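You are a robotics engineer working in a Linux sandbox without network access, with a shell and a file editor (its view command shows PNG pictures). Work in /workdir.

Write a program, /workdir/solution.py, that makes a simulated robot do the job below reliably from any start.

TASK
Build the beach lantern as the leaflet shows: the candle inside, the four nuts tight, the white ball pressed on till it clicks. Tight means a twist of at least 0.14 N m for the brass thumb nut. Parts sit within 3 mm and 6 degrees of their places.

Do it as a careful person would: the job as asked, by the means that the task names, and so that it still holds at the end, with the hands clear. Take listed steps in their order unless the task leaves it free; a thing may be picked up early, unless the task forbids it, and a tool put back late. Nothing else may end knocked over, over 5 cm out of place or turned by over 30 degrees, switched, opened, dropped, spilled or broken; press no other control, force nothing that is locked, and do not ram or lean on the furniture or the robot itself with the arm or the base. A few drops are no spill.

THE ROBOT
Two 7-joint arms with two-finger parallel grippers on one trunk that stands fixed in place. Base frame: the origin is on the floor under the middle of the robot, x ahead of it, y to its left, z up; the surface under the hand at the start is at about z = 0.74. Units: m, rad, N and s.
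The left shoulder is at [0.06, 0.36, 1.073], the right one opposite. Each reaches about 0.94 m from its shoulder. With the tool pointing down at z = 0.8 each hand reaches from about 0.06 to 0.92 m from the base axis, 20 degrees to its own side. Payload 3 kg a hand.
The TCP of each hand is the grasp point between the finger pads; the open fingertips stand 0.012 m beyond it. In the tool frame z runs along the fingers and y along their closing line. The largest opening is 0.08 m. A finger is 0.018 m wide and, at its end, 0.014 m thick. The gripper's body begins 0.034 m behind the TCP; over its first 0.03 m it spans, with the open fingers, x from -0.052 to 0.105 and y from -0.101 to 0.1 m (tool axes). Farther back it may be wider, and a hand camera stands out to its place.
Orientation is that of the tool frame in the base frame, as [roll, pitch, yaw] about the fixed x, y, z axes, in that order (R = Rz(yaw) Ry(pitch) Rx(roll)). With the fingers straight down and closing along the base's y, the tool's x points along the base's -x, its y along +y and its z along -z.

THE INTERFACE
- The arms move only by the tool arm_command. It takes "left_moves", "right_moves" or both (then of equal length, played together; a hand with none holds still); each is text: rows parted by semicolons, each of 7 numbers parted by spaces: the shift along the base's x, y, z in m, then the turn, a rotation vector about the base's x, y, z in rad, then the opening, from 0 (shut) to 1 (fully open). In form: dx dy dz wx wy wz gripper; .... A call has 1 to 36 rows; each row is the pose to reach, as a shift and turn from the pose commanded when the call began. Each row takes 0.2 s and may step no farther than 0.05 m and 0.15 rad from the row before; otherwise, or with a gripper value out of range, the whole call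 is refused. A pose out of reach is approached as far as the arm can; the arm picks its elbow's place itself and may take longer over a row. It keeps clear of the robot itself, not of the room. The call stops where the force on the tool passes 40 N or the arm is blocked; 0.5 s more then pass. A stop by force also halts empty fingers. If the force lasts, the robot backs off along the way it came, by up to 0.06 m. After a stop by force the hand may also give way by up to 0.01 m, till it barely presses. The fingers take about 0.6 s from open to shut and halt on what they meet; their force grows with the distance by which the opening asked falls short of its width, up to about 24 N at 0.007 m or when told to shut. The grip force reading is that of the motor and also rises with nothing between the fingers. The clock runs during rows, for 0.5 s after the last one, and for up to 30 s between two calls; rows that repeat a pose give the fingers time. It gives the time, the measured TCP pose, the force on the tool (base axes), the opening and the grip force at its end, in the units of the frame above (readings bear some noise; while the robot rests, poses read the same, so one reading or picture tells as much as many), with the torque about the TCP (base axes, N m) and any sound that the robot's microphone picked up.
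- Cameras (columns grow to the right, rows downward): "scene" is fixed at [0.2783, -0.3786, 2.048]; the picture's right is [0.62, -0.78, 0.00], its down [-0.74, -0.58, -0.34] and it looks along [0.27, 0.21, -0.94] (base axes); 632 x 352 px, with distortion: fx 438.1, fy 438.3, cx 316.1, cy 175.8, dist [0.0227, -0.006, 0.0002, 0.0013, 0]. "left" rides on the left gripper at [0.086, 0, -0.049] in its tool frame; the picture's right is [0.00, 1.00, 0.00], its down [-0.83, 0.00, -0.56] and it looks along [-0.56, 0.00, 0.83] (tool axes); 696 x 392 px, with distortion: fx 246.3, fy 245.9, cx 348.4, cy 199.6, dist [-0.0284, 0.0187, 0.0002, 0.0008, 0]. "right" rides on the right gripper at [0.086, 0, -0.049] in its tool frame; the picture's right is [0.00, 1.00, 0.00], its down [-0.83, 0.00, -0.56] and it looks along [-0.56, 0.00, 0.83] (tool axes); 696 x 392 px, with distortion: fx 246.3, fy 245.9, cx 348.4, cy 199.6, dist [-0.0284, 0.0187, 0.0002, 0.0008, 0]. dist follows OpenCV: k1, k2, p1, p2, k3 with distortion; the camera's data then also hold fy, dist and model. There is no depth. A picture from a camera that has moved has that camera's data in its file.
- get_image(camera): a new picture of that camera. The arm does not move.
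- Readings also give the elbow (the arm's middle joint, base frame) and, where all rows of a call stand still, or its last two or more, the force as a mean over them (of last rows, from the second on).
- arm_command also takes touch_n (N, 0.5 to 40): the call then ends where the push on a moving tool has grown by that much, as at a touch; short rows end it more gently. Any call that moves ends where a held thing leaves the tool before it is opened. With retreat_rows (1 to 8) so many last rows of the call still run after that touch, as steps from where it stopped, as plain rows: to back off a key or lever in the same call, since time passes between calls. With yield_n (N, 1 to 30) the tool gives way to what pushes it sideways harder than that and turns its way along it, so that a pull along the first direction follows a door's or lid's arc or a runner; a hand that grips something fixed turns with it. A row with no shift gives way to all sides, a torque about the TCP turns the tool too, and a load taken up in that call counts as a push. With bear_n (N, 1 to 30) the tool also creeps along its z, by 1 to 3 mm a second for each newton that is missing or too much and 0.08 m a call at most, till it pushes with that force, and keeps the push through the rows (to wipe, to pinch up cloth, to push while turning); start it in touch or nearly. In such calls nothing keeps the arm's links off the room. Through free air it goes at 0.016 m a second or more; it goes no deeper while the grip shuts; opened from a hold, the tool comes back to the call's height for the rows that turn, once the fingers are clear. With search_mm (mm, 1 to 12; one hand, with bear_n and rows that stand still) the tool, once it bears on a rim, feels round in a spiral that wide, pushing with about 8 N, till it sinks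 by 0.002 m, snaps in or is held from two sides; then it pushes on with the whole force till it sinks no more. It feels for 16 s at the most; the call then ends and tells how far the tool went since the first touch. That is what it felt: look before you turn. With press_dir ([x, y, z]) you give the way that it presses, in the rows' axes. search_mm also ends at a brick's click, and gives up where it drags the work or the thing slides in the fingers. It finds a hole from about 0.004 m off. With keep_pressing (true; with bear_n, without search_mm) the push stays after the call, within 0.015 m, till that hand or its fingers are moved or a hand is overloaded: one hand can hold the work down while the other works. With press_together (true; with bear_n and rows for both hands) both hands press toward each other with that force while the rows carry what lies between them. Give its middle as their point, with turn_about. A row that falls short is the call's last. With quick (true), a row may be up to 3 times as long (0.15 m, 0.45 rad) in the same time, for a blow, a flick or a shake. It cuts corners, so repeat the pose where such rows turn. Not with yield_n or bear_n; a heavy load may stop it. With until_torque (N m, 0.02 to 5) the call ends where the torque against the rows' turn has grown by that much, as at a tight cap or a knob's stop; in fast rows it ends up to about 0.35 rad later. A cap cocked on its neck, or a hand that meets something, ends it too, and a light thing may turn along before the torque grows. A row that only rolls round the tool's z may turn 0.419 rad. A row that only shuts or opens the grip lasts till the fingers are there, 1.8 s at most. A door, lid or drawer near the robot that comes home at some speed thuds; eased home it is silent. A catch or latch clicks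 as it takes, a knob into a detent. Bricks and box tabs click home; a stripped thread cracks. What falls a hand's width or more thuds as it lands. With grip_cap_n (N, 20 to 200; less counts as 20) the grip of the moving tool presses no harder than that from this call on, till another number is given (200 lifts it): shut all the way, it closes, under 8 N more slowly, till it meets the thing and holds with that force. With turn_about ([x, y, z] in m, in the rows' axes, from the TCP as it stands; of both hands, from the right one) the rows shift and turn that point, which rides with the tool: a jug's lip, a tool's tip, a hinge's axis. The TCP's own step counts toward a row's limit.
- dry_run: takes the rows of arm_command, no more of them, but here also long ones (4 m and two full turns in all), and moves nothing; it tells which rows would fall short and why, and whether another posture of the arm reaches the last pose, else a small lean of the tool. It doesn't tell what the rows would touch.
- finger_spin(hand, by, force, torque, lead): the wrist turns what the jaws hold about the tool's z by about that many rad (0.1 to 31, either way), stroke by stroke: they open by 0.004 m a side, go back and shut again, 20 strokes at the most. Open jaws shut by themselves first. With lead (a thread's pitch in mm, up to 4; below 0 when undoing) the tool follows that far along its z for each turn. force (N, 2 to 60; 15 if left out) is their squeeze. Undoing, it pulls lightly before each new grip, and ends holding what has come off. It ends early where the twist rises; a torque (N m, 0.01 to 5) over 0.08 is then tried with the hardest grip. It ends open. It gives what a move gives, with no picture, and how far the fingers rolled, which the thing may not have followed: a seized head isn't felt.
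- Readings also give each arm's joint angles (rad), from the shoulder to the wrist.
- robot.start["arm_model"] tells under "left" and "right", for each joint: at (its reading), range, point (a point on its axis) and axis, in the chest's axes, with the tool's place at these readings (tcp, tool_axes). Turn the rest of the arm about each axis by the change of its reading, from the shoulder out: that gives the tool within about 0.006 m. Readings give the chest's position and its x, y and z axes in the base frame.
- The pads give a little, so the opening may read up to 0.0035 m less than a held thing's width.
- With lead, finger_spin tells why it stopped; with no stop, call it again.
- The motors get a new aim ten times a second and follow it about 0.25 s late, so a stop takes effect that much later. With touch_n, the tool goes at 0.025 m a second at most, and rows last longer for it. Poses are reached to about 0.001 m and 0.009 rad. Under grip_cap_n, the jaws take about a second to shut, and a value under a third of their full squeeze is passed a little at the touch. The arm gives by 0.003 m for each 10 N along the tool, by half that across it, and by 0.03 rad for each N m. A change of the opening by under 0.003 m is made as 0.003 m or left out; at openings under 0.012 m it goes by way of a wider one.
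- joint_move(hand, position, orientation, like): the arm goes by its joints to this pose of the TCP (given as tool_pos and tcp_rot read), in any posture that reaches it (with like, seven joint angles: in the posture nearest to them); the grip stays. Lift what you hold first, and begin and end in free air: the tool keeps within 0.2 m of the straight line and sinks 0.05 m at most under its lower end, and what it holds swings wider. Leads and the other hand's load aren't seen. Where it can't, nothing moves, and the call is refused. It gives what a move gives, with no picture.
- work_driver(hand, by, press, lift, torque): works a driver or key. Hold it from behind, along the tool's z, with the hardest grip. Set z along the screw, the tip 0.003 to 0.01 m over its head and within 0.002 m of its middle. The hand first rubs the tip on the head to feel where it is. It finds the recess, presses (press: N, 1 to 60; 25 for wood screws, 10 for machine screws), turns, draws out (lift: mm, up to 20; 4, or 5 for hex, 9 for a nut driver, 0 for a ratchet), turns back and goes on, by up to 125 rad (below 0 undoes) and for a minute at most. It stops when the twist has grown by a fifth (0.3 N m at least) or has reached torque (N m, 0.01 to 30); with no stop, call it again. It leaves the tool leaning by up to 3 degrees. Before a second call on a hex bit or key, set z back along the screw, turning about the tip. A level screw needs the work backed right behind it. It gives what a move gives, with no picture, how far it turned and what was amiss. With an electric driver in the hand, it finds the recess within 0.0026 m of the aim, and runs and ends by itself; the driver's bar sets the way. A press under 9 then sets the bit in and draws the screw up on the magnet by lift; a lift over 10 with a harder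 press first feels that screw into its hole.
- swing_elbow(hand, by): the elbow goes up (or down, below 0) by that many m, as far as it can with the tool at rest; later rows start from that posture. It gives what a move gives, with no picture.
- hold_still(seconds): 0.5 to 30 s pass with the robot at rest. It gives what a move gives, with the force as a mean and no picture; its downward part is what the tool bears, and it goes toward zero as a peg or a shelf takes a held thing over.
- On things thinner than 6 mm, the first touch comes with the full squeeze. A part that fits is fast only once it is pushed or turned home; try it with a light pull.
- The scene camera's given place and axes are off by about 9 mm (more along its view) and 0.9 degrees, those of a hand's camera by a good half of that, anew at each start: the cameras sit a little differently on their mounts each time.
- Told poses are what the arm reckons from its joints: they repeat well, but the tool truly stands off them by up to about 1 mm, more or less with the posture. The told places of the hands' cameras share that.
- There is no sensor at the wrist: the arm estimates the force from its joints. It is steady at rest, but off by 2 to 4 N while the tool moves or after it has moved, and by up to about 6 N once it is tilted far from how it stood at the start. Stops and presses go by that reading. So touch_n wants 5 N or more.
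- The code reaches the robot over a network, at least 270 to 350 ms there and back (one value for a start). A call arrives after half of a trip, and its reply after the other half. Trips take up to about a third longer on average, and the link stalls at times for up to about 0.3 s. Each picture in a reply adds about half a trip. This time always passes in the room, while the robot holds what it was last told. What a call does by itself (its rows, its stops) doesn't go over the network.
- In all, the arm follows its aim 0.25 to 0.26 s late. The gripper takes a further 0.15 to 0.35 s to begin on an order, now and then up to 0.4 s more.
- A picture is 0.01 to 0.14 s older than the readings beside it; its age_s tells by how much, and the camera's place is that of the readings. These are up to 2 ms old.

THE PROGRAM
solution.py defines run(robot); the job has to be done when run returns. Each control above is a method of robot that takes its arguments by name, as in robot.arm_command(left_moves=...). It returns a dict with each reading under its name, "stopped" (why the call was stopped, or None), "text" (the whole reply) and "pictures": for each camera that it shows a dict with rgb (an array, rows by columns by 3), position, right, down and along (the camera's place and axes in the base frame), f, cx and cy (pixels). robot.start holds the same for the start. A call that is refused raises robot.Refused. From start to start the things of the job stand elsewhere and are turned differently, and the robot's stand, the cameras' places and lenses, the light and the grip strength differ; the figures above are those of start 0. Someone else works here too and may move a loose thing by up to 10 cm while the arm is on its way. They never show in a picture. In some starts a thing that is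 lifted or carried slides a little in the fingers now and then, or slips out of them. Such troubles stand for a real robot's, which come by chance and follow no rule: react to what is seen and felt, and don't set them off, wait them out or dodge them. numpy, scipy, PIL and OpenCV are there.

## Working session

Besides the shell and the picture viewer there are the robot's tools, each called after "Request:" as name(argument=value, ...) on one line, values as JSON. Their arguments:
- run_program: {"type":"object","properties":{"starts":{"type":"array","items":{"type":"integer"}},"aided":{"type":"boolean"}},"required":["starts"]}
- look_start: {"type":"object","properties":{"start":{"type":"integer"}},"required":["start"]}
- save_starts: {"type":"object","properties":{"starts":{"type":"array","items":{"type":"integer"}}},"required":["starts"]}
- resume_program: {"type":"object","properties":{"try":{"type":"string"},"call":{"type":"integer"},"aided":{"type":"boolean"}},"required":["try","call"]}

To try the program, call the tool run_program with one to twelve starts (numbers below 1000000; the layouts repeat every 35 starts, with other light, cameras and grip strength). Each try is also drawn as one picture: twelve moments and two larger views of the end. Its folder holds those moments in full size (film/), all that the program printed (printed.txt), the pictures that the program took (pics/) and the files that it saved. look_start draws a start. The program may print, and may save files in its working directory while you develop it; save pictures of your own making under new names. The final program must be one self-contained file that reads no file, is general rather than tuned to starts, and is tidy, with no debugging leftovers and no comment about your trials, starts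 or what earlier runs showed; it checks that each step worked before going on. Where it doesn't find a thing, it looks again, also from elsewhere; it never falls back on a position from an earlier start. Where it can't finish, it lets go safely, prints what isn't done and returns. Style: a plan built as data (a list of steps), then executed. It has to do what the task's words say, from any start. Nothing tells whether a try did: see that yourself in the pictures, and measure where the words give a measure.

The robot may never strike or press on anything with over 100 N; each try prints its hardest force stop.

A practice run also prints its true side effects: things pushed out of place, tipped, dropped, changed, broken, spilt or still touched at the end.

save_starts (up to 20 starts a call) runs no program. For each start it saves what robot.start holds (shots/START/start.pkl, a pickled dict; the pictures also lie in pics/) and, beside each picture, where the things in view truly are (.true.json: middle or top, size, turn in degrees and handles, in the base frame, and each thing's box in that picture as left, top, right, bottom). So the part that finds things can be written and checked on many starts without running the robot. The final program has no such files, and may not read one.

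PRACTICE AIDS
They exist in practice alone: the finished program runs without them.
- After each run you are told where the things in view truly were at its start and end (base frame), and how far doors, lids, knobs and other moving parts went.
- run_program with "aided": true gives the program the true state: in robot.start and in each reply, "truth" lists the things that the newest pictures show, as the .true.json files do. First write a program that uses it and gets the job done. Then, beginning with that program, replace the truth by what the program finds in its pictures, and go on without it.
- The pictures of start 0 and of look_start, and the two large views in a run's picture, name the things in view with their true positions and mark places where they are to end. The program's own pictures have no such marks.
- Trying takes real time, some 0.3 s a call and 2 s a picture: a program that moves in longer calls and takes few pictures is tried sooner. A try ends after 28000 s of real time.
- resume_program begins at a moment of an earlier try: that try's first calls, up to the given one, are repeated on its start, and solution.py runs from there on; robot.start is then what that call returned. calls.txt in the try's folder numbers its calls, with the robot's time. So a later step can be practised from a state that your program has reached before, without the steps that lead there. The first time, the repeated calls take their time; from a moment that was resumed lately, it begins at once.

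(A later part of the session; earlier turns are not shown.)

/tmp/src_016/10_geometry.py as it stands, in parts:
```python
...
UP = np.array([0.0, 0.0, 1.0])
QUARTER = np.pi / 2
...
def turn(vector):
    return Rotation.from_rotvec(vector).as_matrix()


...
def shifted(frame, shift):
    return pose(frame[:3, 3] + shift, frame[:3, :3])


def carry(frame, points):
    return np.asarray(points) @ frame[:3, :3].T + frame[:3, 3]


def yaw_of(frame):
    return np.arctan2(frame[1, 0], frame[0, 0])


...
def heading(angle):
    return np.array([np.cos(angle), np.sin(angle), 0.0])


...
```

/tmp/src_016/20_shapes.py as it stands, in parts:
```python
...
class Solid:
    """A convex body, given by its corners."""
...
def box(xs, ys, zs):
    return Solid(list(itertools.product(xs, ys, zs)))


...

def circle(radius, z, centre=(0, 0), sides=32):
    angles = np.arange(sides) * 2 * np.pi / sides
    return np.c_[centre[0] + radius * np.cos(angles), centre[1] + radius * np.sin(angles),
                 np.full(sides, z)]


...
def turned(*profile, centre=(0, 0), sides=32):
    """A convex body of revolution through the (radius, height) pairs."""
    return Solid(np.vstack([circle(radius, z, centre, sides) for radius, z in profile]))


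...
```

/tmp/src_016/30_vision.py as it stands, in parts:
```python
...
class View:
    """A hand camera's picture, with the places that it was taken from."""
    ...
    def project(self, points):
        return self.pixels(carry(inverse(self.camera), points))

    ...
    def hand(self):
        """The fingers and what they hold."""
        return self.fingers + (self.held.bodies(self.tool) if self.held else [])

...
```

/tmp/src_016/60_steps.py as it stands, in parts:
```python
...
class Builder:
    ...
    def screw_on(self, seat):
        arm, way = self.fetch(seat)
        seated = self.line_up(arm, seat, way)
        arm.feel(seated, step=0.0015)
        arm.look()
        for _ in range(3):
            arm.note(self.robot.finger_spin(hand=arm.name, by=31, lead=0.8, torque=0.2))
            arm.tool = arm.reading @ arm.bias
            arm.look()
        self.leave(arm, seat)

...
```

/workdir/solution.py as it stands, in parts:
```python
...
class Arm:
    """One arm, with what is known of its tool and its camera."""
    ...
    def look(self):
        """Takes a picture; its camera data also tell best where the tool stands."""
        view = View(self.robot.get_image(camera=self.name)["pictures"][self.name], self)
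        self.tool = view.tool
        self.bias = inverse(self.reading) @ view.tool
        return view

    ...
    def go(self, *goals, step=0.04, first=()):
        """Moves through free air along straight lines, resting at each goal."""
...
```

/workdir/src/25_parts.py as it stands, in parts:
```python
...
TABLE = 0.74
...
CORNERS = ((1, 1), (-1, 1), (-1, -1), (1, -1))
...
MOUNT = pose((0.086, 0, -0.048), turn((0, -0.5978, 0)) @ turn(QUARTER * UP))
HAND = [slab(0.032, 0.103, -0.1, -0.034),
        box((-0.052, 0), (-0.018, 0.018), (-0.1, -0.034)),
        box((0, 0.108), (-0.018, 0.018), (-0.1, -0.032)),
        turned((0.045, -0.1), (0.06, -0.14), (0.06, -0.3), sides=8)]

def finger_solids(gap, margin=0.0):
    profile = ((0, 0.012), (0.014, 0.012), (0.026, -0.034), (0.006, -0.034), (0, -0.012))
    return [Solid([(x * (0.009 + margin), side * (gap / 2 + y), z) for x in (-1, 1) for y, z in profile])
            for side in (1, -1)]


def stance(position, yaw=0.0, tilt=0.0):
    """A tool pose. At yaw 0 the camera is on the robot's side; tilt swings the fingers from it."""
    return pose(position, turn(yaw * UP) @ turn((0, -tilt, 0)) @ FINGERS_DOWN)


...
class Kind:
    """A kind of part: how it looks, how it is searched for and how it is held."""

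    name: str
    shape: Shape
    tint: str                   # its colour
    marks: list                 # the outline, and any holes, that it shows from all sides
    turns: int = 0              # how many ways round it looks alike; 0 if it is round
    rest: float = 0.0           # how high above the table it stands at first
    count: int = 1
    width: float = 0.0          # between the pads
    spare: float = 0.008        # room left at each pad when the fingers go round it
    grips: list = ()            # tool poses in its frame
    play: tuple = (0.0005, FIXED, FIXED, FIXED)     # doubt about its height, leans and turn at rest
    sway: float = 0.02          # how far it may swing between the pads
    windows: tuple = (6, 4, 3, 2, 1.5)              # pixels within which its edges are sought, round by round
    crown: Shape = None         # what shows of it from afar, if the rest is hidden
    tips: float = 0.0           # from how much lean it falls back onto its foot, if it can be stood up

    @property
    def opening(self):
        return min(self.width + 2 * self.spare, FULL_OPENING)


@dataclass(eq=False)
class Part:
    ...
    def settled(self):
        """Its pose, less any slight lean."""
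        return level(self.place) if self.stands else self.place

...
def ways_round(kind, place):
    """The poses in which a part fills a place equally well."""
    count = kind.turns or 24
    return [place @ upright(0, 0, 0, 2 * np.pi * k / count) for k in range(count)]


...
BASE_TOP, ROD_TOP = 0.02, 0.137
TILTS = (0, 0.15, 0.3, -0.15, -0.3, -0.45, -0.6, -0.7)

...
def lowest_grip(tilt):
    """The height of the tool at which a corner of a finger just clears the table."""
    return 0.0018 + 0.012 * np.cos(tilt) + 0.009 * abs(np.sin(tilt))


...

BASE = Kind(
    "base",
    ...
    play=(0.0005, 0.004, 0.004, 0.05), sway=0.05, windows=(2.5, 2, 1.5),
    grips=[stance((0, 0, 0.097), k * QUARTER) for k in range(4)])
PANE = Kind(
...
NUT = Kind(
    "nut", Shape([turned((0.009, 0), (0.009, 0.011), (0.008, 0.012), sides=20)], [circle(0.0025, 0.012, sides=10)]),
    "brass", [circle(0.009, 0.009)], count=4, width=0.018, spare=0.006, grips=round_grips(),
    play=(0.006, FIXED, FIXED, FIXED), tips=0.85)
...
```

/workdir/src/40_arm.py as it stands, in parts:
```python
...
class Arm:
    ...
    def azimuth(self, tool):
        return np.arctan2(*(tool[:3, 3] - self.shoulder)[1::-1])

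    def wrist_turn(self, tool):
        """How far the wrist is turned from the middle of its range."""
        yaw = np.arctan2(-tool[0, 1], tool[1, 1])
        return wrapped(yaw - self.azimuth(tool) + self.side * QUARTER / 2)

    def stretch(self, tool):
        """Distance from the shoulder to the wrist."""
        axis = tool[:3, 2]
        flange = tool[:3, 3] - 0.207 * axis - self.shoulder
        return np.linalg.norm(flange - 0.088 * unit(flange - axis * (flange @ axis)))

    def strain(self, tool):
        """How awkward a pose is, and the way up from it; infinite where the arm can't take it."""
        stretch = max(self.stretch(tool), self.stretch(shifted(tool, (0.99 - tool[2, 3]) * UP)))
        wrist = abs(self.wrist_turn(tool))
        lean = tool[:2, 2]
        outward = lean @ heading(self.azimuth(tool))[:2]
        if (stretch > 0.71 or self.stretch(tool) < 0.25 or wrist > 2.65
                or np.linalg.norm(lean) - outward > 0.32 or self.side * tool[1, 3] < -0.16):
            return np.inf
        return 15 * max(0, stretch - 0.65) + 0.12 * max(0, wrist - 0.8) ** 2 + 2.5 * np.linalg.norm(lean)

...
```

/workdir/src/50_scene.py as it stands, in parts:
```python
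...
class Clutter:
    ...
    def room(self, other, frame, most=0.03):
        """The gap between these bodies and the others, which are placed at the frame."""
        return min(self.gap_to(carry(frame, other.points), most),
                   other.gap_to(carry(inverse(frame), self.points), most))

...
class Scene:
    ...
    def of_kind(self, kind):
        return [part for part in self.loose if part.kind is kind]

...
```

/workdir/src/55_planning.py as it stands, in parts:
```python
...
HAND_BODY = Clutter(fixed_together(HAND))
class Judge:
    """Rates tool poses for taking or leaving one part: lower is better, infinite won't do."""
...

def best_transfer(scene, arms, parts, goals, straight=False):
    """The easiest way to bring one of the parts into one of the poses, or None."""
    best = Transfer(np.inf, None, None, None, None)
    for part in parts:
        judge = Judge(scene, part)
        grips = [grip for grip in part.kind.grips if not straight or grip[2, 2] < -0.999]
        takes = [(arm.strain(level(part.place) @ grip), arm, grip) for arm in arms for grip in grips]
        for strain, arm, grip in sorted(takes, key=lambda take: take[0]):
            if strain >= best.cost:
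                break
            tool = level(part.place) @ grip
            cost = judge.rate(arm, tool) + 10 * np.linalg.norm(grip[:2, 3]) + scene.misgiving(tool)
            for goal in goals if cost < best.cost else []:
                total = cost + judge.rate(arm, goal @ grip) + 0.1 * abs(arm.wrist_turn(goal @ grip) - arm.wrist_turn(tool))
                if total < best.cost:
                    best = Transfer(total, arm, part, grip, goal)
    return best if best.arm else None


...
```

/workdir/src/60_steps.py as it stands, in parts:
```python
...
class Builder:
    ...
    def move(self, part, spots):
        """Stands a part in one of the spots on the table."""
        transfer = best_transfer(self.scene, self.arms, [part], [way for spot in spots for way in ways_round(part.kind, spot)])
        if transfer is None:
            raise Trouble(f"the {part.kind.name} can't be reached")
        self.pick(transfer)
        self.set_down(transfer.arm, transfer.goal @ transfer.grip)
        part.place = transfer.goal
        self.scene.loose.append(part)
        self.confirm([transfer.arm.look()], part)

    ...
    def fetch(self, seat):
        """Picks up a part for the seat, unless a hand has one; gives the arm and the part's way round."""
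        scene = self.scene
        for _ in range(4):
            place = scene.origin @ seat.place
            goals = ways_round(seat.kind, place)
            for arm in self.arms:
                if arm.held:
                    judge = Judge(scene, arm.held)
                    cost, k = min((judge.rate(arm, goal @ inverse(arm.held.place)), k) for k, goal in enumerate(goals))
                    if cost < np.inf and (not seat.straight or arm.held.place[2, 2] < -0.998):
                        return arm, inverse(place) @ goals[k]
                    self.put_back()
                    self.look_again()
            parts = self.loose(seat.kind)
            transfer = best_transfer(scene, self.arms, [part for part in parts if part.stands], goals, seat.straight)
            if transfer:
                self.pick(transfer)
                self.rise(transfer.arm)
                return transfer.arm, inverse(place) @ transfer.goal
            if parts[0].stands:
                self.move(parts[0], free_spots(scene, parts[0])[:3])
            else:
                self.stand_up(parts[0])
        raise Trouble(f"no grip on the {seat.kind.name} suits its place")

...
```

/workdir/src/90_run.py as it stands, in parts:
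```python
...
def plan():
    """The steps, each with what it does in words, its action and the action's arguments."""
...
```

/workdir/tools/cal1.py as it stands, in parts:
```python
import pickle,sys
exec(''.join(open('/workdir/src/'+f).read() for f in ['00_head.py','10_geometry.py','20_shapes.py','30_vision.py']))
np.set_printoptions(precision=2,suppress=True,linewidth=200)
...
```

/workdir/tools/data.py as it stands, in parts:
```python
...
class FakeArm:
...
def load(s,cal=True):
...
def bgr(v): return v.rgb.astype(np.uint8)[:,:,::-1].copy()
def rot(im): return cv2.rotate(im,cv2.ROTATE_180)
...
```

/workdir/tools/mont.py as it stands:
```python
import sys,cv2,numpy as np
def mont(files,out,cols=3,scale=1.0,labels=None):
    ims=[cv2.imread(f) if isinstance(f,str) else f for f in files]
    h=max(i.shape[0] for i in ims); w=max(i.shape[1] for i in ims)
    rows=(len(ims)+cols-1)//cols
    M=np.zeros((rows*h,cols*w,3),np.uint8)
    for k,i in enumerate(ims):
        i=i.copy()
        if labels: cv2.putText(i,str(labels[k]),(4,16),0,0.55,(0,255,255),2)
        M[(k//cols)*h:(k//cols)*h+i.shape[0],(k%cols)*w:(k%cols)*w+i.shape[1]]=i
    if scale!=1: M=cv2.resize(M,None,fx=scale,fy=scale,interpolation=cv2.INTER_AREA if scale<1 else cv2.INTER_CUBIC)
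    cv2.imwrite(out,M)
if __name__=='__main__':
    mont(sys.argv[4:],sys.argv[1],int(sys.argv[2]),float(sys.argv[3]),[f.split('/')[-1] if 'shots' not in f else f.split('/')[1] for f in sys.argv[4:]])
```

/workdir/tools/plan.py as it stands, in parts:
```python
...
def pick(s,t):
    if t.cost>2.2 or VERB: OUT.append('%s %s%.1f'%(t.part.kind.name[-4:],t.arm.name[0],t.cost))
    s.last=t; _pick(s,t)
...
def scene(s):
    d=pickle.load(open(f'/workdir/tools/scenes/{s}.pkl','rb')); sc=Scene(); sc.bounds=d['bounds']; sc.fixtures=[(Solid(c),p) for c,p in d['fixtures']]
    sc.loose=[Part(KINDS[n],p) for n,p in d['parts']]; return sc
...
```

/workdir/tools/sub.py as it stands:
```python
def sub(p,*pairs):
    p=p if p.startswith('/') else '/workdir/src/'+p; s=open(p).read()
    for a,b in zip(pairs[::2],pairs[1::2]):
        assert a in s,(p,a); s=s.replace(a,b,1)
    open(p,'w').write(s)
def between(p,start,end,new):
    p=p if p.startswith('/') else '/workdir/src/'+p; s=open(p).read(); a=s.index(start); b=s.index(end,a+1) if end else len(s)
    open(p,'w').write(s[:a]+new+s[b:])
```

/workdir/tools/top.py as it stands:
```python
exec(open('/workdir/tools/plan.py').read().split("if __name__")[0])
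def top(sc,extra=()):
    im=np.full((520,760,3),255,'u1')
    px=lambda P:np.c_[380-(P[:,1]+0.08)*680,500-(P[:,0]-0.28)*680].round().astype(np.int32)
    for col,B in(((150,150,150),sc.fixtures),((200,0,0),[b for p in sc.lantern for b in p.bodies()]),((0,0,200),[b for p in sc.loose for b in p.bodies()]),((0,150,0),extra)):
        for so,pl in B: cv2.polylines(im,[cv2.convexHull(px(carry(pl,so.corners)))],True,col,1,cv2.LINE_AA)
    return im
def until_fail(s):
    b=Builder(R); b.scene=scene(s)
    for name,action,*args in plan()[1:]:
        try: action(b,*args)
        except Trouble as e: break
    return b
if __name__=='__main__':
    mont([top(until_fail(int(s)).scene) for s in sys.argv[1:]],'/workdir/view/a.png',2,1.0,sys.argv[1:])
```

View /workdir/view/a.png

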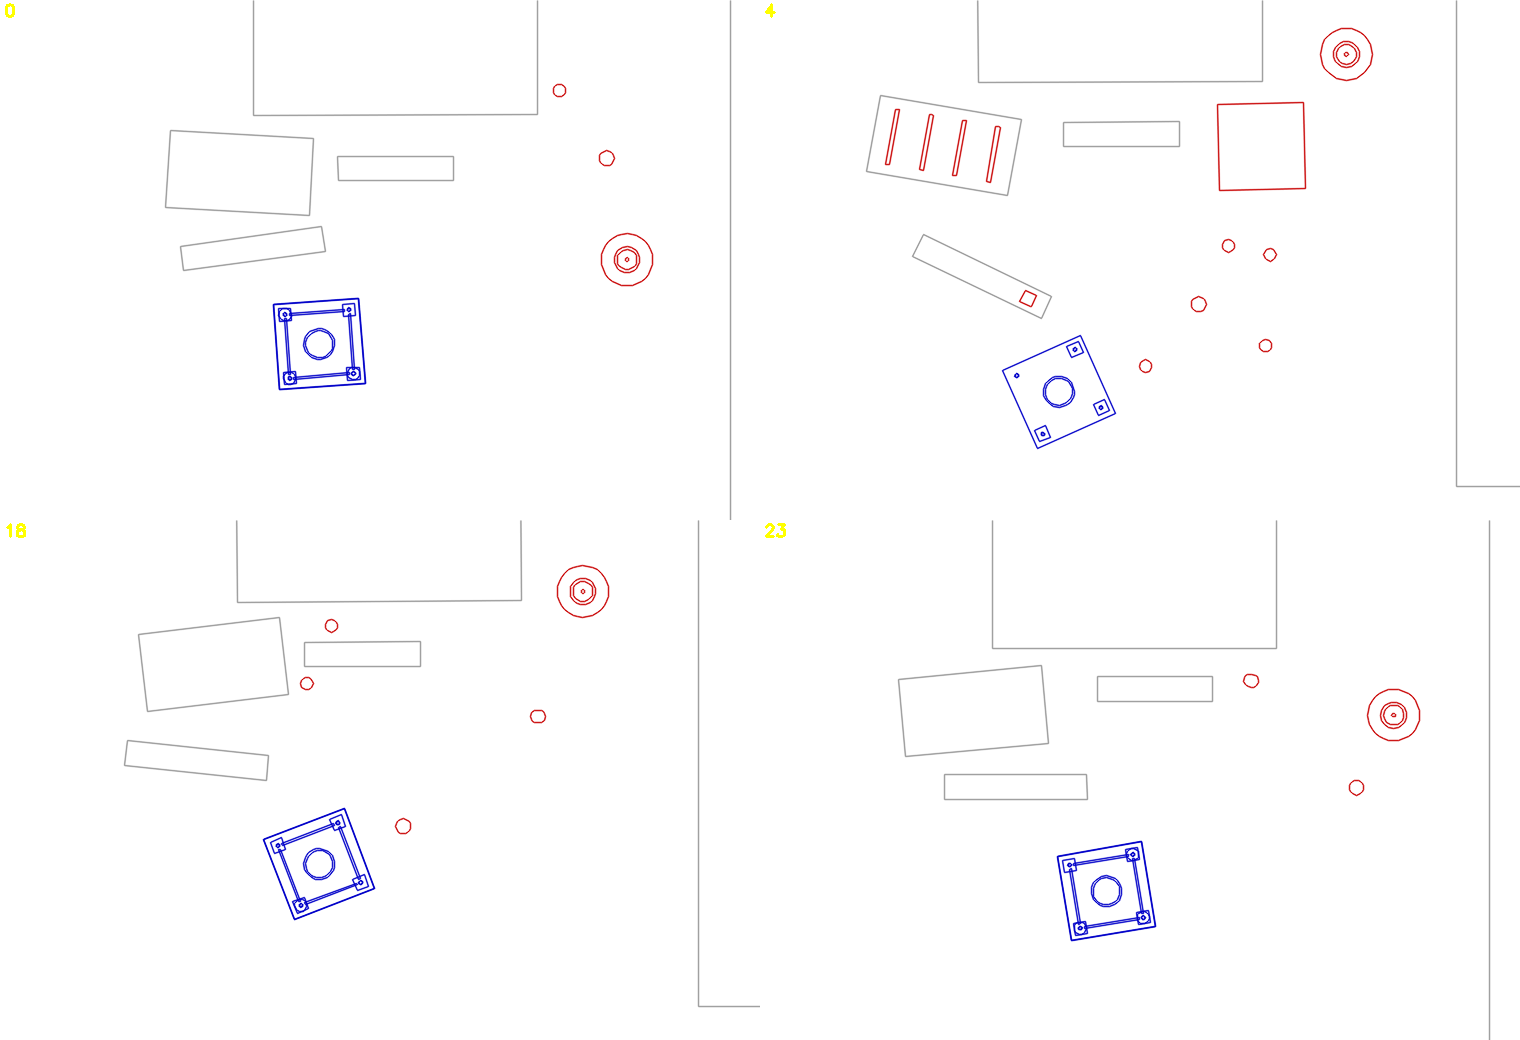

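```bash
cd /workdir; cat > /tmp/e.py <<'EOF'
exec(open('/workdir/tools/sub.py').read())
sub('25_parts.py','stance((0, 0, 0.097), k * QUARTER)','stance((0, 0, 0.0985), k * QUARTER)',
'''BASE = Kind(''','''def cramped_grips(kind):
    """More grips for a round part, also off its middle, for places where the hand has little room."""
    height = min(grip[2, 3] for grip in kind.grips)
    return [stance(max(height, lowest_grip(tilt)) * UP + off * heading(yaw), yaw, tilt)
            for yaw in np.arange(48) * np.pi / 24 for tilt in (*TILTS, 0.38) for off in (-0.005, 0, 0.005)
            if off * tilt <= 0]


BASE = Kind(''')
sub('40_arm.py','''        outward = lean @ heading(self.azimuth(tool))[:2]
        if (stretch > 0.71 or self.stretch(tool) < 0.25 or wrist > 2.65
                or np.linalg.norm(lean) - outward > 0.32 or self.side * tool[1, 3] < -0.16):
''','''        outward, sideways = lean @ turn(self.azimuth(tool) * UP)[:2, :2]
        if (stretch > 0.71 or self.stretch(tool) < 0.25 or wrist > 2.65
                or outward < -0.16 or abs(sideways) > 0.45 or self.side * tool[1, 3] < -0.16):
''','+ 2.5 * np.linalg.norm(lean)','+ 2.5 * np.linalg.norm(lean) + abs(sideways)')
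sub('55_planning.py','''def best_transfer(scene, arms, parts, goals, straight=False):
    """The easiest way to bring one of the parts into one of the poses, or None."""''','''def best_transfer(scene, arms, parts, grips, goals):
    """The easiest way to bring one of the parts, by one of the grips, into one of the poses, or None."""''',
'''        grips = [grip for grip in part.kind.grips if not straight or grip[2, 2] < -0.999]
''','')
sub('60_steps.py','''        transfer = best_transfer(self.scene, self.arms, [part], [way for spot in spots for way in ways_round(part.kind, spot)])
        if transfer is None:''','''        goals = [way for spot in spots for way in ways_round(part.kind, spot)]
        transfer = best_transfer(self.scene, self.arms, [part], part.kind.grips, goals)
        if not part.kind.turns and (transfer is None or transfer.cost > 4):
            transfer = best_transfer(self.scene, self.arms, [part], cramped_grips(part.kind), goals)
        if transfer is None:''',
'''            transfer = best_transfer(scene, self.arms, [part for part in parts if part.stands], goals, seat.straight)''',
'''            transfer = best_transfer(scene, self.arms, [part for part in parts if part.stands], seat.grips, goals)''',
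'''    @property
    def depth(self):''','''    @property
    def grips(self):
        return [grip for grip in self.kind.grips if not self.straight or grip[2, 2] < -0.999]

    @property
    def depth(self):''')
sub('/workdir/tools/plan.py','''OUT.append('%s %s%.1f'%(t.part.kind.name[-4:],t.arm.name[0],t.cost))''','''OUT.append('%s %s%.1f/%.0f'%(t.part.kind.name[-4:],t.arm.name[0],t.cost,1e3*Judge(s.scene,t.part).clutter.room(HAND_BODY,t.part.settled@t.grip)))''')
EOF
python3 /tmp/e.py; timeout 570 python3 tools/plan.py 2>&1 | cut -c1-250 | grep -E "/|FAIL|STR"
```

```text
0 move ndle 0.49,-0.05|site 0.51,0.01|move nut 0.81,-0.03|nut r2.4/17|move nut 0.88,-0.34|FAIL screw nut 4 on: the nut can't be reached [array([ 0.883, -0.343])] 5s
1 site 0.44,0.04|move ndle 0.84,-0.50|pane l2.6/30 6s
2 move nut 0.49,-0.03|site 0.51,0.02|move cup 0.60,-0.15|hood r2.3/25 8s
3 site 0.52,-0.02|move ball 0.88,-0.46|ball r3.8/6 6s
4 site 0.44,0.04|hood r4.4/20 6s
5 site 0.49,0.05|nut r8.9/5|STRETCH0.73|right 89>41|hood r3.6/30 5s
9 site 0.47,0.03|move nut 0.87,-0.12|nut r2.7/30|hood r4.5/10 5s
10 move nut 0.88,-0.30|nut r2.9/4 5s
12 site 0.44,-0.08|right 31>5|move nut 0.90,-0.30|nut r3.8/13|move ball 0.85,-0.37 6s
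13 site 0.44,-0.08|move nut 0.90,-0.34|nut r3.6/5|hood r3.5/21 6s
16 site 0.52,-0.02|move nut 0.82,-0.05|nut r2.5/30 6s
17 site 0.46,0.05|move nut 0.88,-0.35|nut r2.8/8 8s
18 site 0.51,0.01|move nut 0.78,0.03|move nut 0.86,-0.01|nut r5.1/6|right 30>4|hood r3.6/12 8s
21 site 0.52,-0.04|rame r2.4/30|move nut 0.87,0.27 5s
22 site 0.46,0.03|move nut 0.88,0.24|nut l2.9/15 6s
23 move nut 0.52,0.01|site 0.47,-0.03|FAIL screw nut 4 on: the toppled nut can't be reached [array([ 0.779, -0.246])] 5s
26 move nut 0.46,0.04|site 0.49,0.03|move ball 0.69,-0.55|ball r2.5/4 6s
27 move cup 0.50,-0.09|site 0.51,-0.07|move nut 0.89,0.23|nut l3.8/4|move ball 0.89,-0.41|ball r2.5/30 5s
28 site 0.48,-0.02|move ball 0.90,-0.40|ball r3.1/10 6s
31 move nut 0.47,0.03|site 0.48,0.04|move ndle 0.90,-0.37|ndle r3.1/15|nut r9.0/11|right 89>48 7s
32 site 0.48,-0.03|move cup 0.90,-0.34|cup r3.7/12|move ndle 0.90,-0.43|ndle r2.3/30|move ball 0.81,-0.04|ball r2.4/19 7s
33 site 0.44,-0.08|move cup 0.88,-0.36|cup r2.9/8 6s
```

```bash
cd /workdir; cat > /tmp/q.py <<'EOF'
import sys; sys.argv=sys.argv[:1]; __name__='x'
exec(open('/workdir/tools/top.py').read())
for f in glob.glob('/workdir/shots/0/pics/*.true.json'):
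    print([ (t['name'],t['centre'],t['size'],t['yaw']) for t in json.load(open(f))['things'] if 'leaf' in t['name'] or 'nut' in t['name'] or 'card' in t['name']])
b=until_fail(0); p=b.scene.of_kind(NUT)[0]; J=Judge(b.scene,p); a=b.arms[1]; print(p.place[:3,3],b.scene.fixtures[0][1][:3,3],np.degrees(yaw_of(b.scene.fixtures[0][1])),b.scene.bounds)
out=[]
for yaw in np.arange(48)*np.pi/24:
  for tilt in np.arange(-1.1,0.45,0.075):
    for off in (-0.005,0,0.005):
      if off*tilt>0: continue
      t=p.settled@stance(lowest_grip(tilt)*UP+off*heading(yaw),yaw,tilt)
      if carry(t,HAND_BODY.points)[:,2].min()-TABLE<0.004: continue
      r=J.clutter.room(HAND_BODY,t)
      if r>0.001: out.append((round(r*1e3,1),round(np.degrees(yaw)),round(tilt,2),off,round(a.stretch(t),3),round(a.stretch(shifted(t,(0.99-t[2,3])*UP)),3),round(a.wrist_turn(t),2),round(a.strain(t),1)))
for o in sorted(out,reverse=True)[:25]: print(*o)
EOF
python3 /tmp/q.py; ls runs/004_start0/film runs/005_start0/film | head -30
```

```text
[('brass thumb nut', [0.604, 0.258, 0.746], [0.019, 0.018, 0.012], -80.0), ('brass thumb nut', [0.81, -0.028, 0.746], [0.019, 0.018, 0.012], 147.0), ('brass thumb nut', [0.883, -0.343, 0.746], [0.019, 0.018, 0.012], -138.0)]
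[('brass thumb nut', [0.604, 0.258, 0.746], [0.019, 0.018, 0.012], -80.0), ('brass thumb nut', [0.81, -0.028, 0.746], [0.019, 0.018, 0.012], 147.0), ('brass thumb nut', [0.883, -0.343, 0.746], [0.019, 0.018, 0.012], -138.0)]
[('brass thumb nut', [0.604, 0.258, 0.746], [0.019, 0.018, 0.012], -80.0), ('brass thumb nut', [0.81, -0.028, 0.746], [0.019, 0.018, 0.012], 147.0), ('brass thumb nut', [0.883, -0.343, 0.746], [0.019, 0.018, 0.012], -138.0)]
[ 0.883 -0.343  0.74 ] [ 0.846 -0.102  0.74 ] 0.172052399839844 ((np.float64(0.24800000000000005), np.float64(1.0363647882829239)), (np.float64(-0.5899999999999999), np.float64(0.400000000000001)))
4.0 188 -0.73 0.005 0.653 0.616 2.47 2.1
1.4 188 -0.65 0.005 0.656 0.624 2.47 2.0
1.3 285 -0.73 0.005 0.796 0.788 -2.11 inf
runs/004_start0/film:
00_0s.png
01_7s.png
02_13s.png
03_13s.png
04_21s.png
05_26s.png
06_33s.png
07_38s.png
08_45s.png
09_45s.png
10_51s.png
11_55s.png

runs/005_start0/film:
00_0s.png
01_11s.png
02_23s.png
03_35s.png
04_47s.png
05_58s.png
06_76s.png
07_88s.png
08_100s.png
09_112s.png
10_127s.png
11_136s.png
```

```bash
cd /workdir; cat > exp/hand.py <<'EOF'

def run(robot):
    L, R = Arm(robot, "left"), Arm(robot, "right")
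    R.go(stance((0.5, -0.08, 1.0)))
    L.go(stance((0.5, 0.2, 1.08), -QUARTER, 0.0))
    L.go(stance((0.5, 0.2, 1.02), -QUARTER, 0.95))
    import pickle
    out = []
    for yaw in (0, 0.8, QUARTER, 2.4, np.pi):
        R.go(stance((0.5, -0.06, 1.0), yaw)); t = R.look().tool
        p = robot.get_image(camera="left")["pictures"]["left"]
        out.append((t, p))
    pickle.dump(out, open("hand.pkl", "wb"))
EOF
cat src/*.py exp/hand.py > solution.py
```

```text
(no output)
```

Request:
run_program(starts=[0])

```text
start 0: the program ran to its end; ended at 24 s after 18 calls; force stops 0; side effects: none; picture: runs/017_start0/film.png
truly, at the start (base frame, m): lantern base middle [0.628, -0.096, 0.809], turned -86.0 degrees; grooved post middle [0.66, 0.034, 0.802], turned -82.0 degrees; sea-glass pane middle [0.756, 0.054, 0.795], turned -3.0 degrees; grooved post middle [0.653, 0.083, 0.802], turned -82.0 degrees; sea-glass pane middle [0.759, 0.104, 0.795], turned -3.0 degrees; grooved post middle [0.646, 0.133, 0.802], turned -82.0 degrees; sea-glass pane middle [0.762, 0.154, 0.795], turned -3.0 degrees; grooved post middle [0.639, 0.182, 0.802], turned -82.0 degrees; sea-glass pane middle [0.765, 0.204, 0.795], turned -3.0 degrees; brass candle cup middle [0.486, -0.144, 0.749], turned 26.0 degrees; cream votive candle middle [0.489, -0.053, 0.769], turned -21.0 degrees; top frame middle [0.744, -0.299, 0.745], turned -102.0 degrees; copper hood middle [0.634, -0.442, 0.768], turned 156.0 degrees; brass thumb nut middle [0.604, 0.258, 0.746], turned -80.0 degrees; brass thumb nut middle [0.81, -0.028, 0.746], turned 147.0 degrees; brass thumb nut middle [0.883, -0.343, 0.746], turned -138.0 degrees
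truly, at the end (base frame, m): lantern base middle [0.628, -0.096, 0.809], turned -86.0 degrees; grooved post middle [0.66, 0.034, 0.802], turned -82.0 degrees; sea-glass pane middle [0.756, 0.054, 0.795], turned -3.0 degrees; grooved post middle [0.653, 0.083, 0.802], turned -82.0 degrees; sea-glass pane middle [0.759, 0.104, 0.795], turned -3.0 degrees; grooved post middle [0.646, 0.133, 0.802], turned -82.0 degrees; sea-glass pane middle [0.762, 0.154, 0.795], turned -3.0 degrees; grooved post middle [0.639, 0.182, 0.802], turned -82.0 degrees; sea-glass pane middle [0.765, 0.204, 0.795], turned -3.0 degrees; brass candle cup middle [0.486, -0.144, 0.749], turned 26.0 degrees; cream votive candle middle [0.489, -0.053, 0.769], turned -21.0 degrees; top frame middle [0.744, -0.299, 0.745], turned -102.0 degrees; copper hood middle [0.634, -0.442, 0.768], turned 156.0 degrees; brass thumb nut middle [0.604, 0.258, 0.746], turned -80.0 degrees; brass thumb nut middle [0.81, -0.028, 0.746], turned 147.0 degrees; brass thumb nut middle [0.883, -0.343, 0.746], turned -138.0 degrees
```

```bash
cd /workdir; cat > /tmp/q.py <<'EOF'
exec(open('/workdir/tools/data.py').read())
out=pickle.load(open('/workdir/runs/017_start0/hand.pkl','rb')); ims=[]
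for t,p in out:
    v=View(p,FakeArm('left')); c=v.project(carry(t,[0,0,-0.08]))
    im=cv2.resize(np.clip(bgr(v)*1.2,0,255).astype('u1'),None,fx=2,fy=2,interpolation=cv2.INTER_CUBIC)
    for so in HAND+finger_solids(0.08):
        for q in v.project(carry(t,so.wire)): cv2.circle(im,tuple(int(k) for k in (q*2+0.5).round()),1,(255,0,255),-1)
    x=int(c[0]*2); ims.append(rot(im[:,max(0,x-300):max(0,x-300)+600]))
mont(ims,'/workdir/view/a.png',3)
EOF
python3 /tmp/q.py
```

```text
(no output)
```

View /workdir/view/a.png

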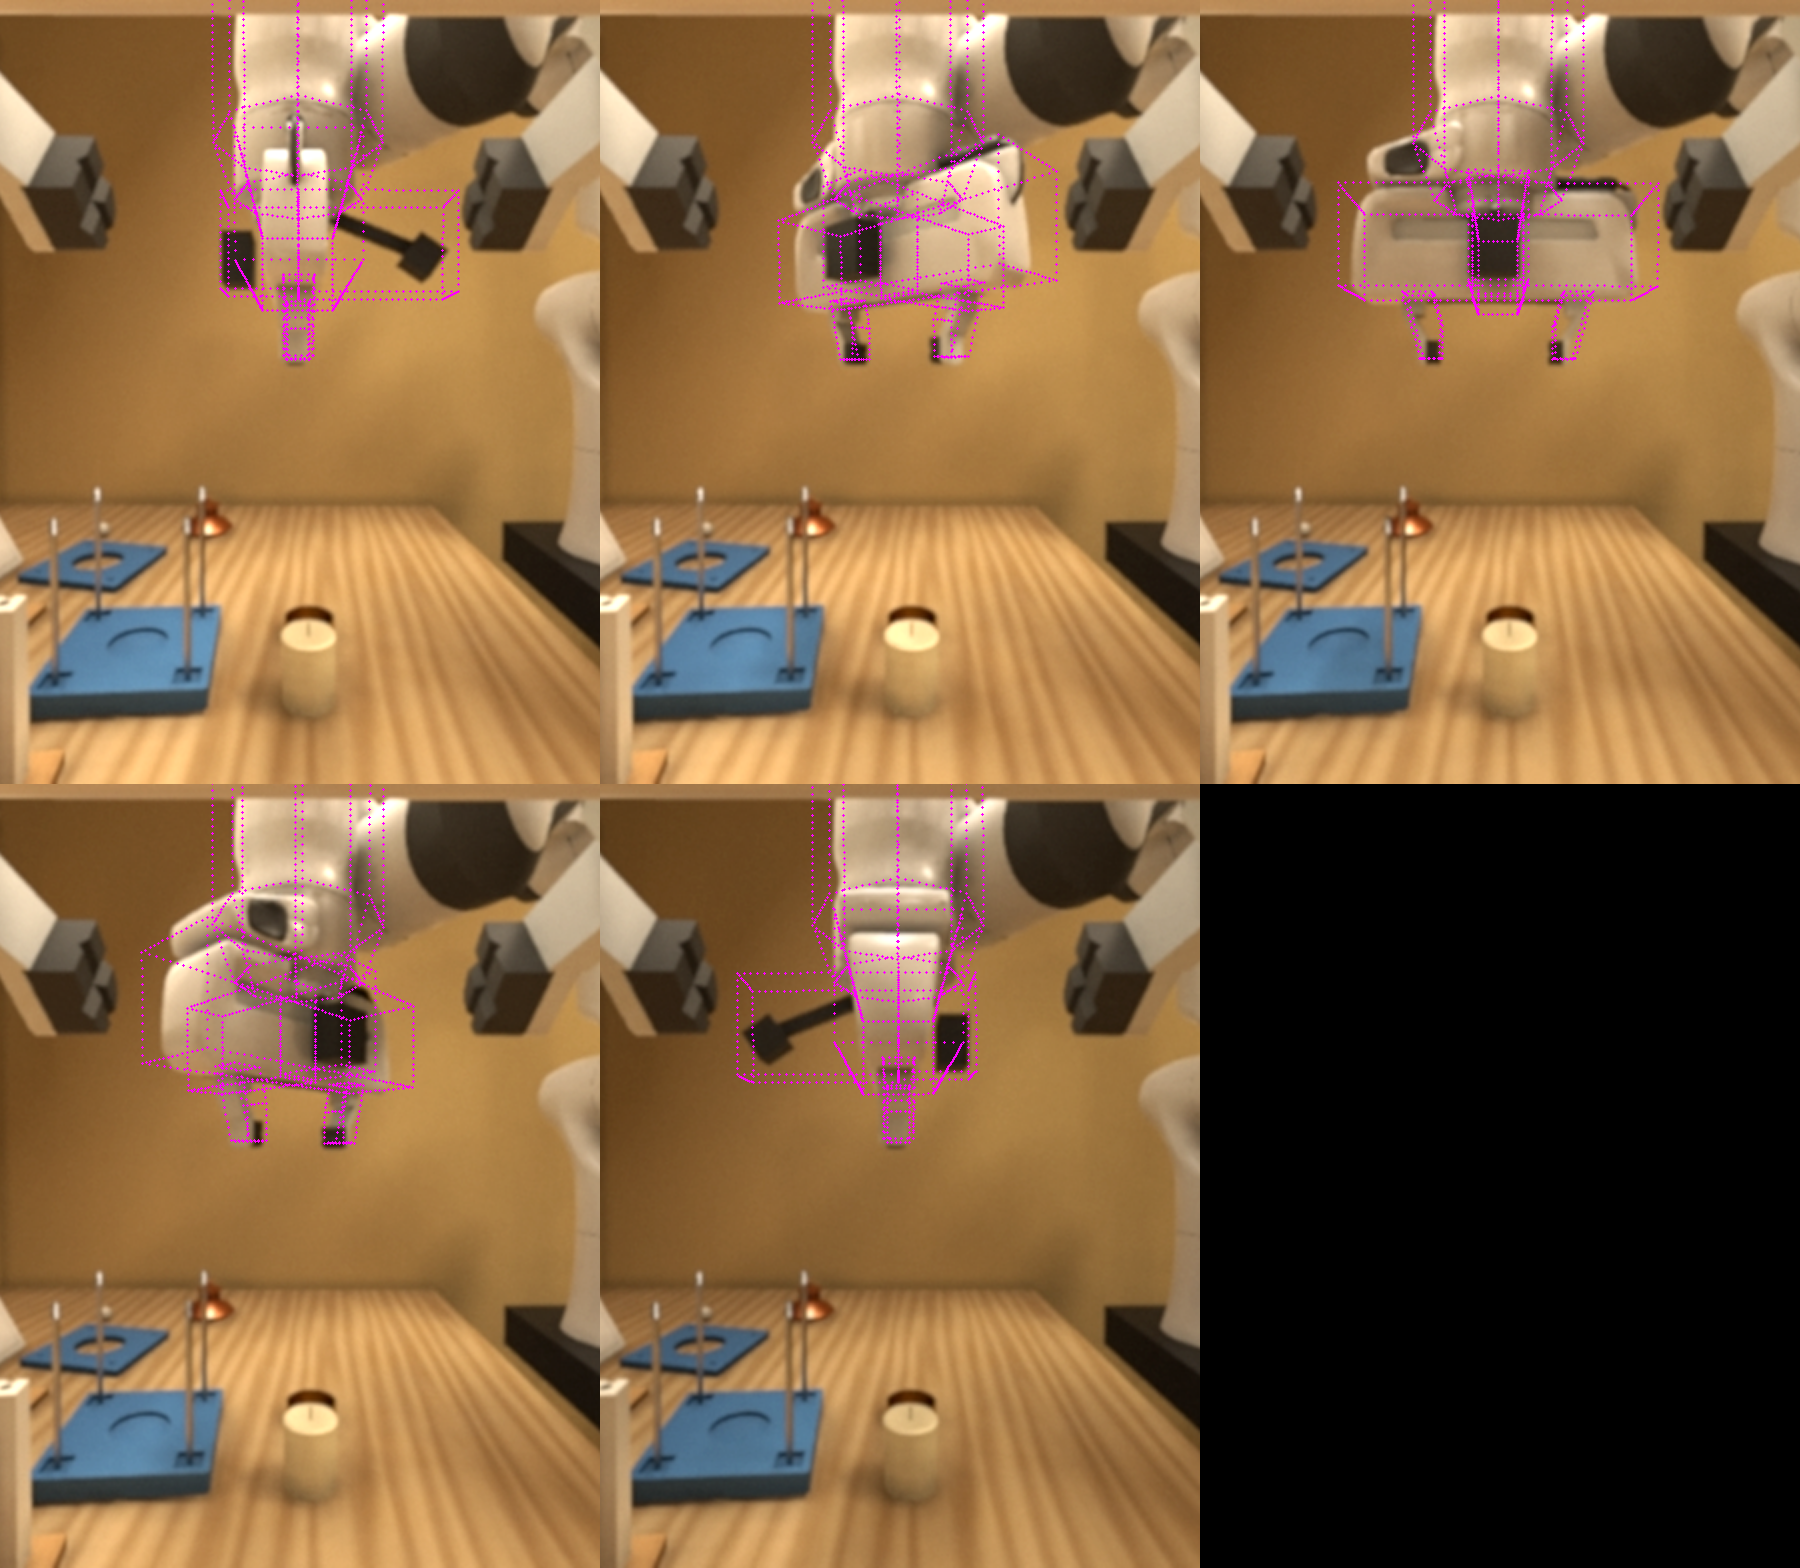

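```bash
cd /workdir; cat > /tmp/e.py <<'EOF'
exec(open('/workdir/tools/sub.py').read())
between('25_parts.py','HAND = [','def finger_solids','''HAND = [mirrored((0.024, 0.04, -0.034), (0.02, 0.102, -0.034), (0.033, 0.04, -0.1), (0.025, 0.102, -0.1)),
        box((-0.053, 0), (-0.017, 0.017), (-0.085, -0.038)),
        Solid([(x, y, z) for y in (-0.022, 0.022)
               for x, z in ((0.02, -0.1), (0.02, -0.08), (0.088, -0.041), (0.108, -0.062), (0.093, -0.081))]),
        mirrored((0.046, 0.03, -0.1), (0.028, 0.092, -0.1), (0.046, 0.03, -0.15), (0.028, 0.092, -0.14)),
        turned((0.05, -0.15), (0.06, -0.18), (0.06, -0.3), sides=8)]


''')
sub('20_shapes.py','def circle(','''def mirrored(*corners):
    """A body with these corners on all four sides of its z axis."""
    return Solid([(x * sx, y * sy, z) for x, y, z in corners for sx, sy in CORNERS])


def circle(''')
sub('25_parts.py','TILTS = (0, 0.15, 0.3, -0.15, -0.3, -0.45, -0.6, -0.7)','TILTS = (0, 0.15, 0.3, 0.45, -0.15, -0.3, -0.45, -0.6, -0.72)','(*TILTS, 0.38)','TILTS')
EOF
python3 /tmp/e.py; timeout 570 python3 tools/plan.py 2>&1 | cut -c1-250 | grep -E "/|FAIL|STR"
```

```text
0 move ndle 0.49,-0.05|site 0.51,0.01|move cup 0.49,-0.14|move cup 0.52,-0.15|move cup 0.52,-0.15|move cup 0.52,-0.15|FAIL set the cup into the base: no grip on the cup suits its place [array([ 0.52, -0.15])] 8s
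1 site 0.44,0.04|move cup 0.58,-0.35|move cup 0.60,-0.32|move cup 0.60,-0.32|move cup 0.60,-0.32|FAIL set the cup into the base: no grip on the cup suits its place [array([ 0.602, -0.32 ])] 4s
2 move nut 0.49,-0.03|site 0.51,0.02|move cup 0.60,-0.15|move cup 0.56,-0.26|move cup 0.56,-0.26|move cup 0.56,-0.26|FAIL set the cup into the base: no grip on the cup suits its place [array([ 0.56, -0.26])] 7s
3 site 0.52,-0.02|move cup 0.74,-0.35|move cup 0.52,-0.26|move cup 0.52,-0.26|move cup 0.52,-0.26|FAIL set the cup into the base: no grip on the cup suits its place [array([ 0.52, -0.26])] 5s
4 site 0.44,0.04|move cup 0.66,-0.42|move cup 0.64,-0.38|move cup 0.64,-0.38|move cup 0.64,-0.38|FAIL set the cup into the base: no grip on the cup suits its place [array([ 0.64, -0.38])] 5s
5 site 0.49,0.05|move cup 0.60,-0.24|move cup 0.64,-0.22|move cup 0.64,-0.22|move cup 0.64,-0.22|FAIL set the cup into the base: no grip on the cup suits its place [array([ 0.64, -0.22])] 7s
6 site 0.52,-0.02|move cup 0.64,0.09|move cup 0.59,0.16|move cup 0.59,0.16|move cup 0.59,0.16|FAIL set the cup into the base: no grip on the cup suits its place [array([0.59, 0.16])] 5s
7 move nut 0.55,-0.06|site 0.62,-0.04|move cup 0.79,-0.28|move cup 0.72,-0.30|move cup 0.72,-0.30|move cup 0.72,-0.30|FAIL set the cup into the base: no grip on the cup suits its place [array([ 0.72, -0.3 ])] 6s
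8 site 0.50,-0.02|move cup 0.52,-0.36|move cup 0.50,-0.35|move cup 0.50,-0.35|move cup 0.50,-0.35|FAIL set the cup into the base: no grip on the cup suits its place [array([ 0.5 , -0.35])] 7s
9 site 0.47,0.03|move cup 0.67,-0.43|move cup 0.63,-0.38|move cup 0.63,-0.38|move cup 0.63,-0.38|FAIL set the cup into the base: no grip on the cup suits its place [array([ 0.63 , -0.382])] 4s
10 move cup 0.52,-0.33|move cup 0.52,-0.33|move cup 0.52,-0.33|move cup 0.52,-0.33|FAIL set the cup into the base: no grip on the cup suits its place [array([ 0.52, -0.33])] 4s
11 move ndle 0.53,-0.10|site 0.47,-0.09|move cup 0.44,-0.24|move cup 0.38,-0.26|move cup 0.38,-0.26|move cup 0.38,-0.26|FAIL set the cup into the base: no grip on the cup suits its place [array([ 0.38, -0.26])] 4s
12 site 0.44,-0.08|move cup 0.64,-0.34|move cup 0.64,-0.33|move cup 0.64,-0.33|move cup 0.64,-0.33|FAIL set the cup into the base: no grip on the cup suits its place [array([ 0.64 , -0.334])] 4s
13 site 0.44,-0.08|move cup 0.62,-0.37|move cup 0.68,-0.38|move cup 0.68,-0.38|move cup 0.68,-0.38|FAIL set the cup into the base: no grip on the cup suits its place [array([ 0.68, -0.38])] 4s
14 site 0.44,-0.09|move cup 0.48,-0.26|move cup 0.46,-0.26|move cup 0.46,-0.26|move cup 0.46,-0.26|FAIL set the cup into the base: no grip on the cup suits its place [array([ 0.46, -0.26])] 6s
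15 site 0.44,-0.08|move cup 0.83,-0.40|move cup 0.60,-0.37|move cup 0.60,-0.37|move cup 0.60,-0.37|FAIL set the cup into the base: no grip on the cup suits its place [array([ 0.6  , -0.368])] 7s
16 site 0.52,-0.02|move cup 0.66,-0.33|move cup 0.67,-0.34|move cup 0.67,-0.34|move cup 0.67,-0.34|FAIL set the cup into the base: no grip on the cup suits its place [array([ 0.668, -0.34 ])] 5s
17 site 0.46,0.05|move cup 0.47,-0.10|move cup 0.44,-0.11|move cup 0.44,-0.11|move cup 0.44,-0.11|FAIL set the cup into the base: no grip on the cup suits its place [array([ 0.44, -0.11])] 9s
18 site 0.51,0.01|move cup 0.52,-0.24|move cup 0.50,-0.24|move cup 0.50,-0.24|move cup 0.50,-0.24|FAIL set the cup into the base: no grip on the cup suits its place [array([ 0.5  , -0.242])] 6s
19 move nut 0.53,-0.03|site 0.44,0.02|move cup 0.55,-0.12|move cup 0.56,-0.14|move cup 0.56,-0.14|move cup 0.56,-0.14|FAIL set the cup into the base: no grip on the cup suits its place [array([ 0.56, -0.14])] 12s
20 site 0.44,-0.08|move cup 0.56,-0.39|move cup 0.54,-0.41|move cup 0.54,-0.41|move cup 0.54,-0.41|FAIL set the cup into the base: no grip on the cup suits its place [array([ 0.54, -0.41])] 7s
21 site 0.52,-0.04|move cup 0.69,-0.23|move cup 0.68,-0.24|move cup 0.68,-0.24|move cup 0.68,-0.24|FAIL set the cup into the base: no grip on the cup suits its place [array([ 0.68, -0.24])] 8s
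22 site 0.46,0.03|move cup 0.58,0.12|move cup 0.54,0.20|move cup 0.54,0.20|move cup 0.54,0.20|FAIL set the cup into the base: no grip on the cup suits its place [array([0.542, 0.2  ])] 6s
23 move nut 0.52,0.01|site 0.47,-0.03|move cup 0.60,-0.27|move cup 0.58,-0.27|move cup 0.58,-0.27|move cup 0.58,-0.27|FAIL set the cup into the base: no grip on the cup suits its place [array([ 0.58 , -0.268])] 9s
24 site 0.44,-0.07|move cup 0.48,-0.19|move cup 0.48,-0.22|move cup 0.48,-0.22|move cup 0.48,-0.22|FAIL set the cup into the base: no grip on the cup suits its place [array([ 0.48, -0.22])] 7s
25 move ndle 0.43,-0.05|site 0.45,-0.01|move cup 0.73,-0.24|move cup 0.72,-0.24|move cup 0.72,-0.24|move cup 0.72,-0.24|FAIL set the cup into the base: no grip on the cup suits its place [array([ 0.72 , -0.238])] 6s
26 move nut 0.46,0.04|site 0.49,0.03|move cup 0.61,-0.26|move cup 0.60,-0.17|move cup 0.60,-0.17|move cup 0.60,-0.17|FAIL set the cup into the base: no grip on the cup suits its place [array([ 0.6 , -0.17])] 6s
27 move cup 0.50,-0.09|site 0.51,-0.07|move cup 0.44,-0.22|move cup 0.44,-0.22|move cup 0.44,-0.22|move cup 0.44,-0.22|FAIL set the cup into the base: no grip on the cup suits its place [array([ 0.442, -0.22 ])] 4s
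28 site 0.48,-0.02|move cup 0.58,-0.26|move cup 0.60,-0.26|move cup 0.60,-0.26|move cup 0.60,-0.26|FAIL set the cup into the base: no grip on the cup suits its place [array([ 0.6 , -0.26])] 4s
30 site 0.44,-0.03|move cup 0.68,-0.19|move cup 0.72,-0.10|move cup 0.72,-0.10|move cup 0.72,-0.10|FAIL set the cup into the base: no grip on the cup suits its place [array([ 0.72, -0.1 ])] 8s
31 move nut 0.47,0.03|site 0.48,0.04|move cup 0.52,-0.11|move cup 0.52,-0.12|move cup 0.52,-0.12|move cup 0.52,-0.12|FAIL set the cup into the base: no grip on the cup suits its place [array([ 0.52, -0.12])] 15s
32 site 0.48,-0.03|move cup 0.90,-0.34|cup r3.6/5|move cup 0.73,-0.13|move cup 0.73,-0.13|move cup 0.73,-0.13|FAIL set the cup into the base: no grip on the cup suits its place [array([ 0.728, -0.13 ])] 11s
33 site 0.44,-0.08|move cup 0.88,-0.36|cup r2.6/8|move cup 0.70,-0.41|move cup 0.70,-0.41|move cup 0.70,-0.41|FAIL set the cup into the base: no grip on the cup suits its place [array([ 0.7 , -0.41])] 11s
34 move nut 0.51,-0.08|site 0.54,-0.03|move cup 0.57,-0.33|move cup 0.60,-0.28|move cup 0.60,-0.28|move cup 0.60,-0.28|FAIL set the cup into the base: no grip on the cup suits its place [array([ 0.6 , -0.28])] 9s
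```

```bash
cd /workdir; cat > /tmp/e.py <<'EOF'
exec(open('/workdir/tools/sub.py').read())
sub('25_parts.py','mirrored((0.046, 0.03, -0.1), (0.028, 0.092, -0.1), (0.046, 0.03, -0.15), (0.028, 0.092, -0.14))','mirrored((0.044, 0.025, -0.108), (0.029, 0.092, -0.11), (0.046, 0.03, -0.15), (0.029, 0.092, -0.14))')
sub('60_steps.py','''        for _ in range(4):
            place = scene.origin''','''        for _ in range(3):
            place = scene.origin''')
EOF
python3 /tmp/e.py; timeout 570 python3 tools/plan.py 2>&1 | cut -c1-200 | grep -E "/|FAIL|STR" | head -24
```

```text
0 move ndle 0.49,-0.05|site 0.51,0.01|move nut 0.81,-0.03|move nut 0.88,-0.34|FAIL screw nut 4 on: the nut can't be reached [array([ 0.883, -0.343])] 6s
1 site 0.44,0.04|move ndle 0.84,-0.50|pane l2.6/30 6s
2 move nut 0.49,-0.03|site 0.51,0.02|hood r2.3/14 5s
3 site 0.52,-0.02|move ball 0.88,-0.46|ball r2.8/11 5s
4 site 0.44,0.04|hood r4.4/21 6s
5 site 0.49,0.05|nut r7.9/7|STRETCH0.72|right 89>27|hood r3.0/30 6s
9 site 0.47,0.03|move nut 0.87,-0.12|nut r2.6/30|hood r4.4/13 5s
10 move nut 0.88,-0.30|nut r3.4/7 5s
12 site 0.44,-0.08|right 31>5|move nut 0.90,-0.30|nut r3.2/19|move ball 0.85,-0.37 7s
13 site 0.44,-0.08|move nut 0.90,-0.34|nut r3.2/6|hood r3.0/22 7s
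16 site 0.52,-0.02|move nut 0.82,-0.05|nut r2.3/30 7s
17 site 0.46,0.05|move nut 0.88,-0.35|nut r2.8/6 6s
18 site 0.51,0.01|move nut 0.78,0.03|move nut 0.86,-0.01|FAIL screw nut 3 on: the nut can't be reached [array([ 0.86 , -0.008]), array([ 0.727, -0.309])] 6s
21 site 0.52,-0.04|rame r2.4/30|move nut 0.87,0.27 5s
22 site 0.46,0.03|move nut 0.88,0.24|nut l2.5/11 6s
23 move nut 0.52,0.01|site 0.47,-0.03|FAIL screw nut 4 on: the toppled nut can't be reached [array([ 0.779, -0.246])] 5s
26 move nut 0.46,0.04|site 0.49,0.03|move ball 0.69,-0.55|ball r2.4/5 6s
27 move cup 0.50,-0.09|site 0.51,-0.07|move nut 0.89,0.23|nut l3.7/7|move ball 0.89,-0.41|ball r2.3/30 5s
28 site 0.48,-0.02|move ball 0.90,-0.40|ball r3.4/14 5s
31 move nut 0.47,0.03|site 0.48,0.04|move ndle 0.90,-0.37|ndle r3.2/21|FAIL screw nut 4 on: the toppled nut can't be reached [array([0.737, 0.063])] 5s
32 site 0.48,-0.03|move cup 0.90,-0.34|cup r3.6/5|move ndle 0.90,-0.43|ndle r2.3/30|move ball 0.81,-0.04 8s
33 site 0.44,-0.08|move cup 0.88,-0.36|cup r2.6/8 7s
```

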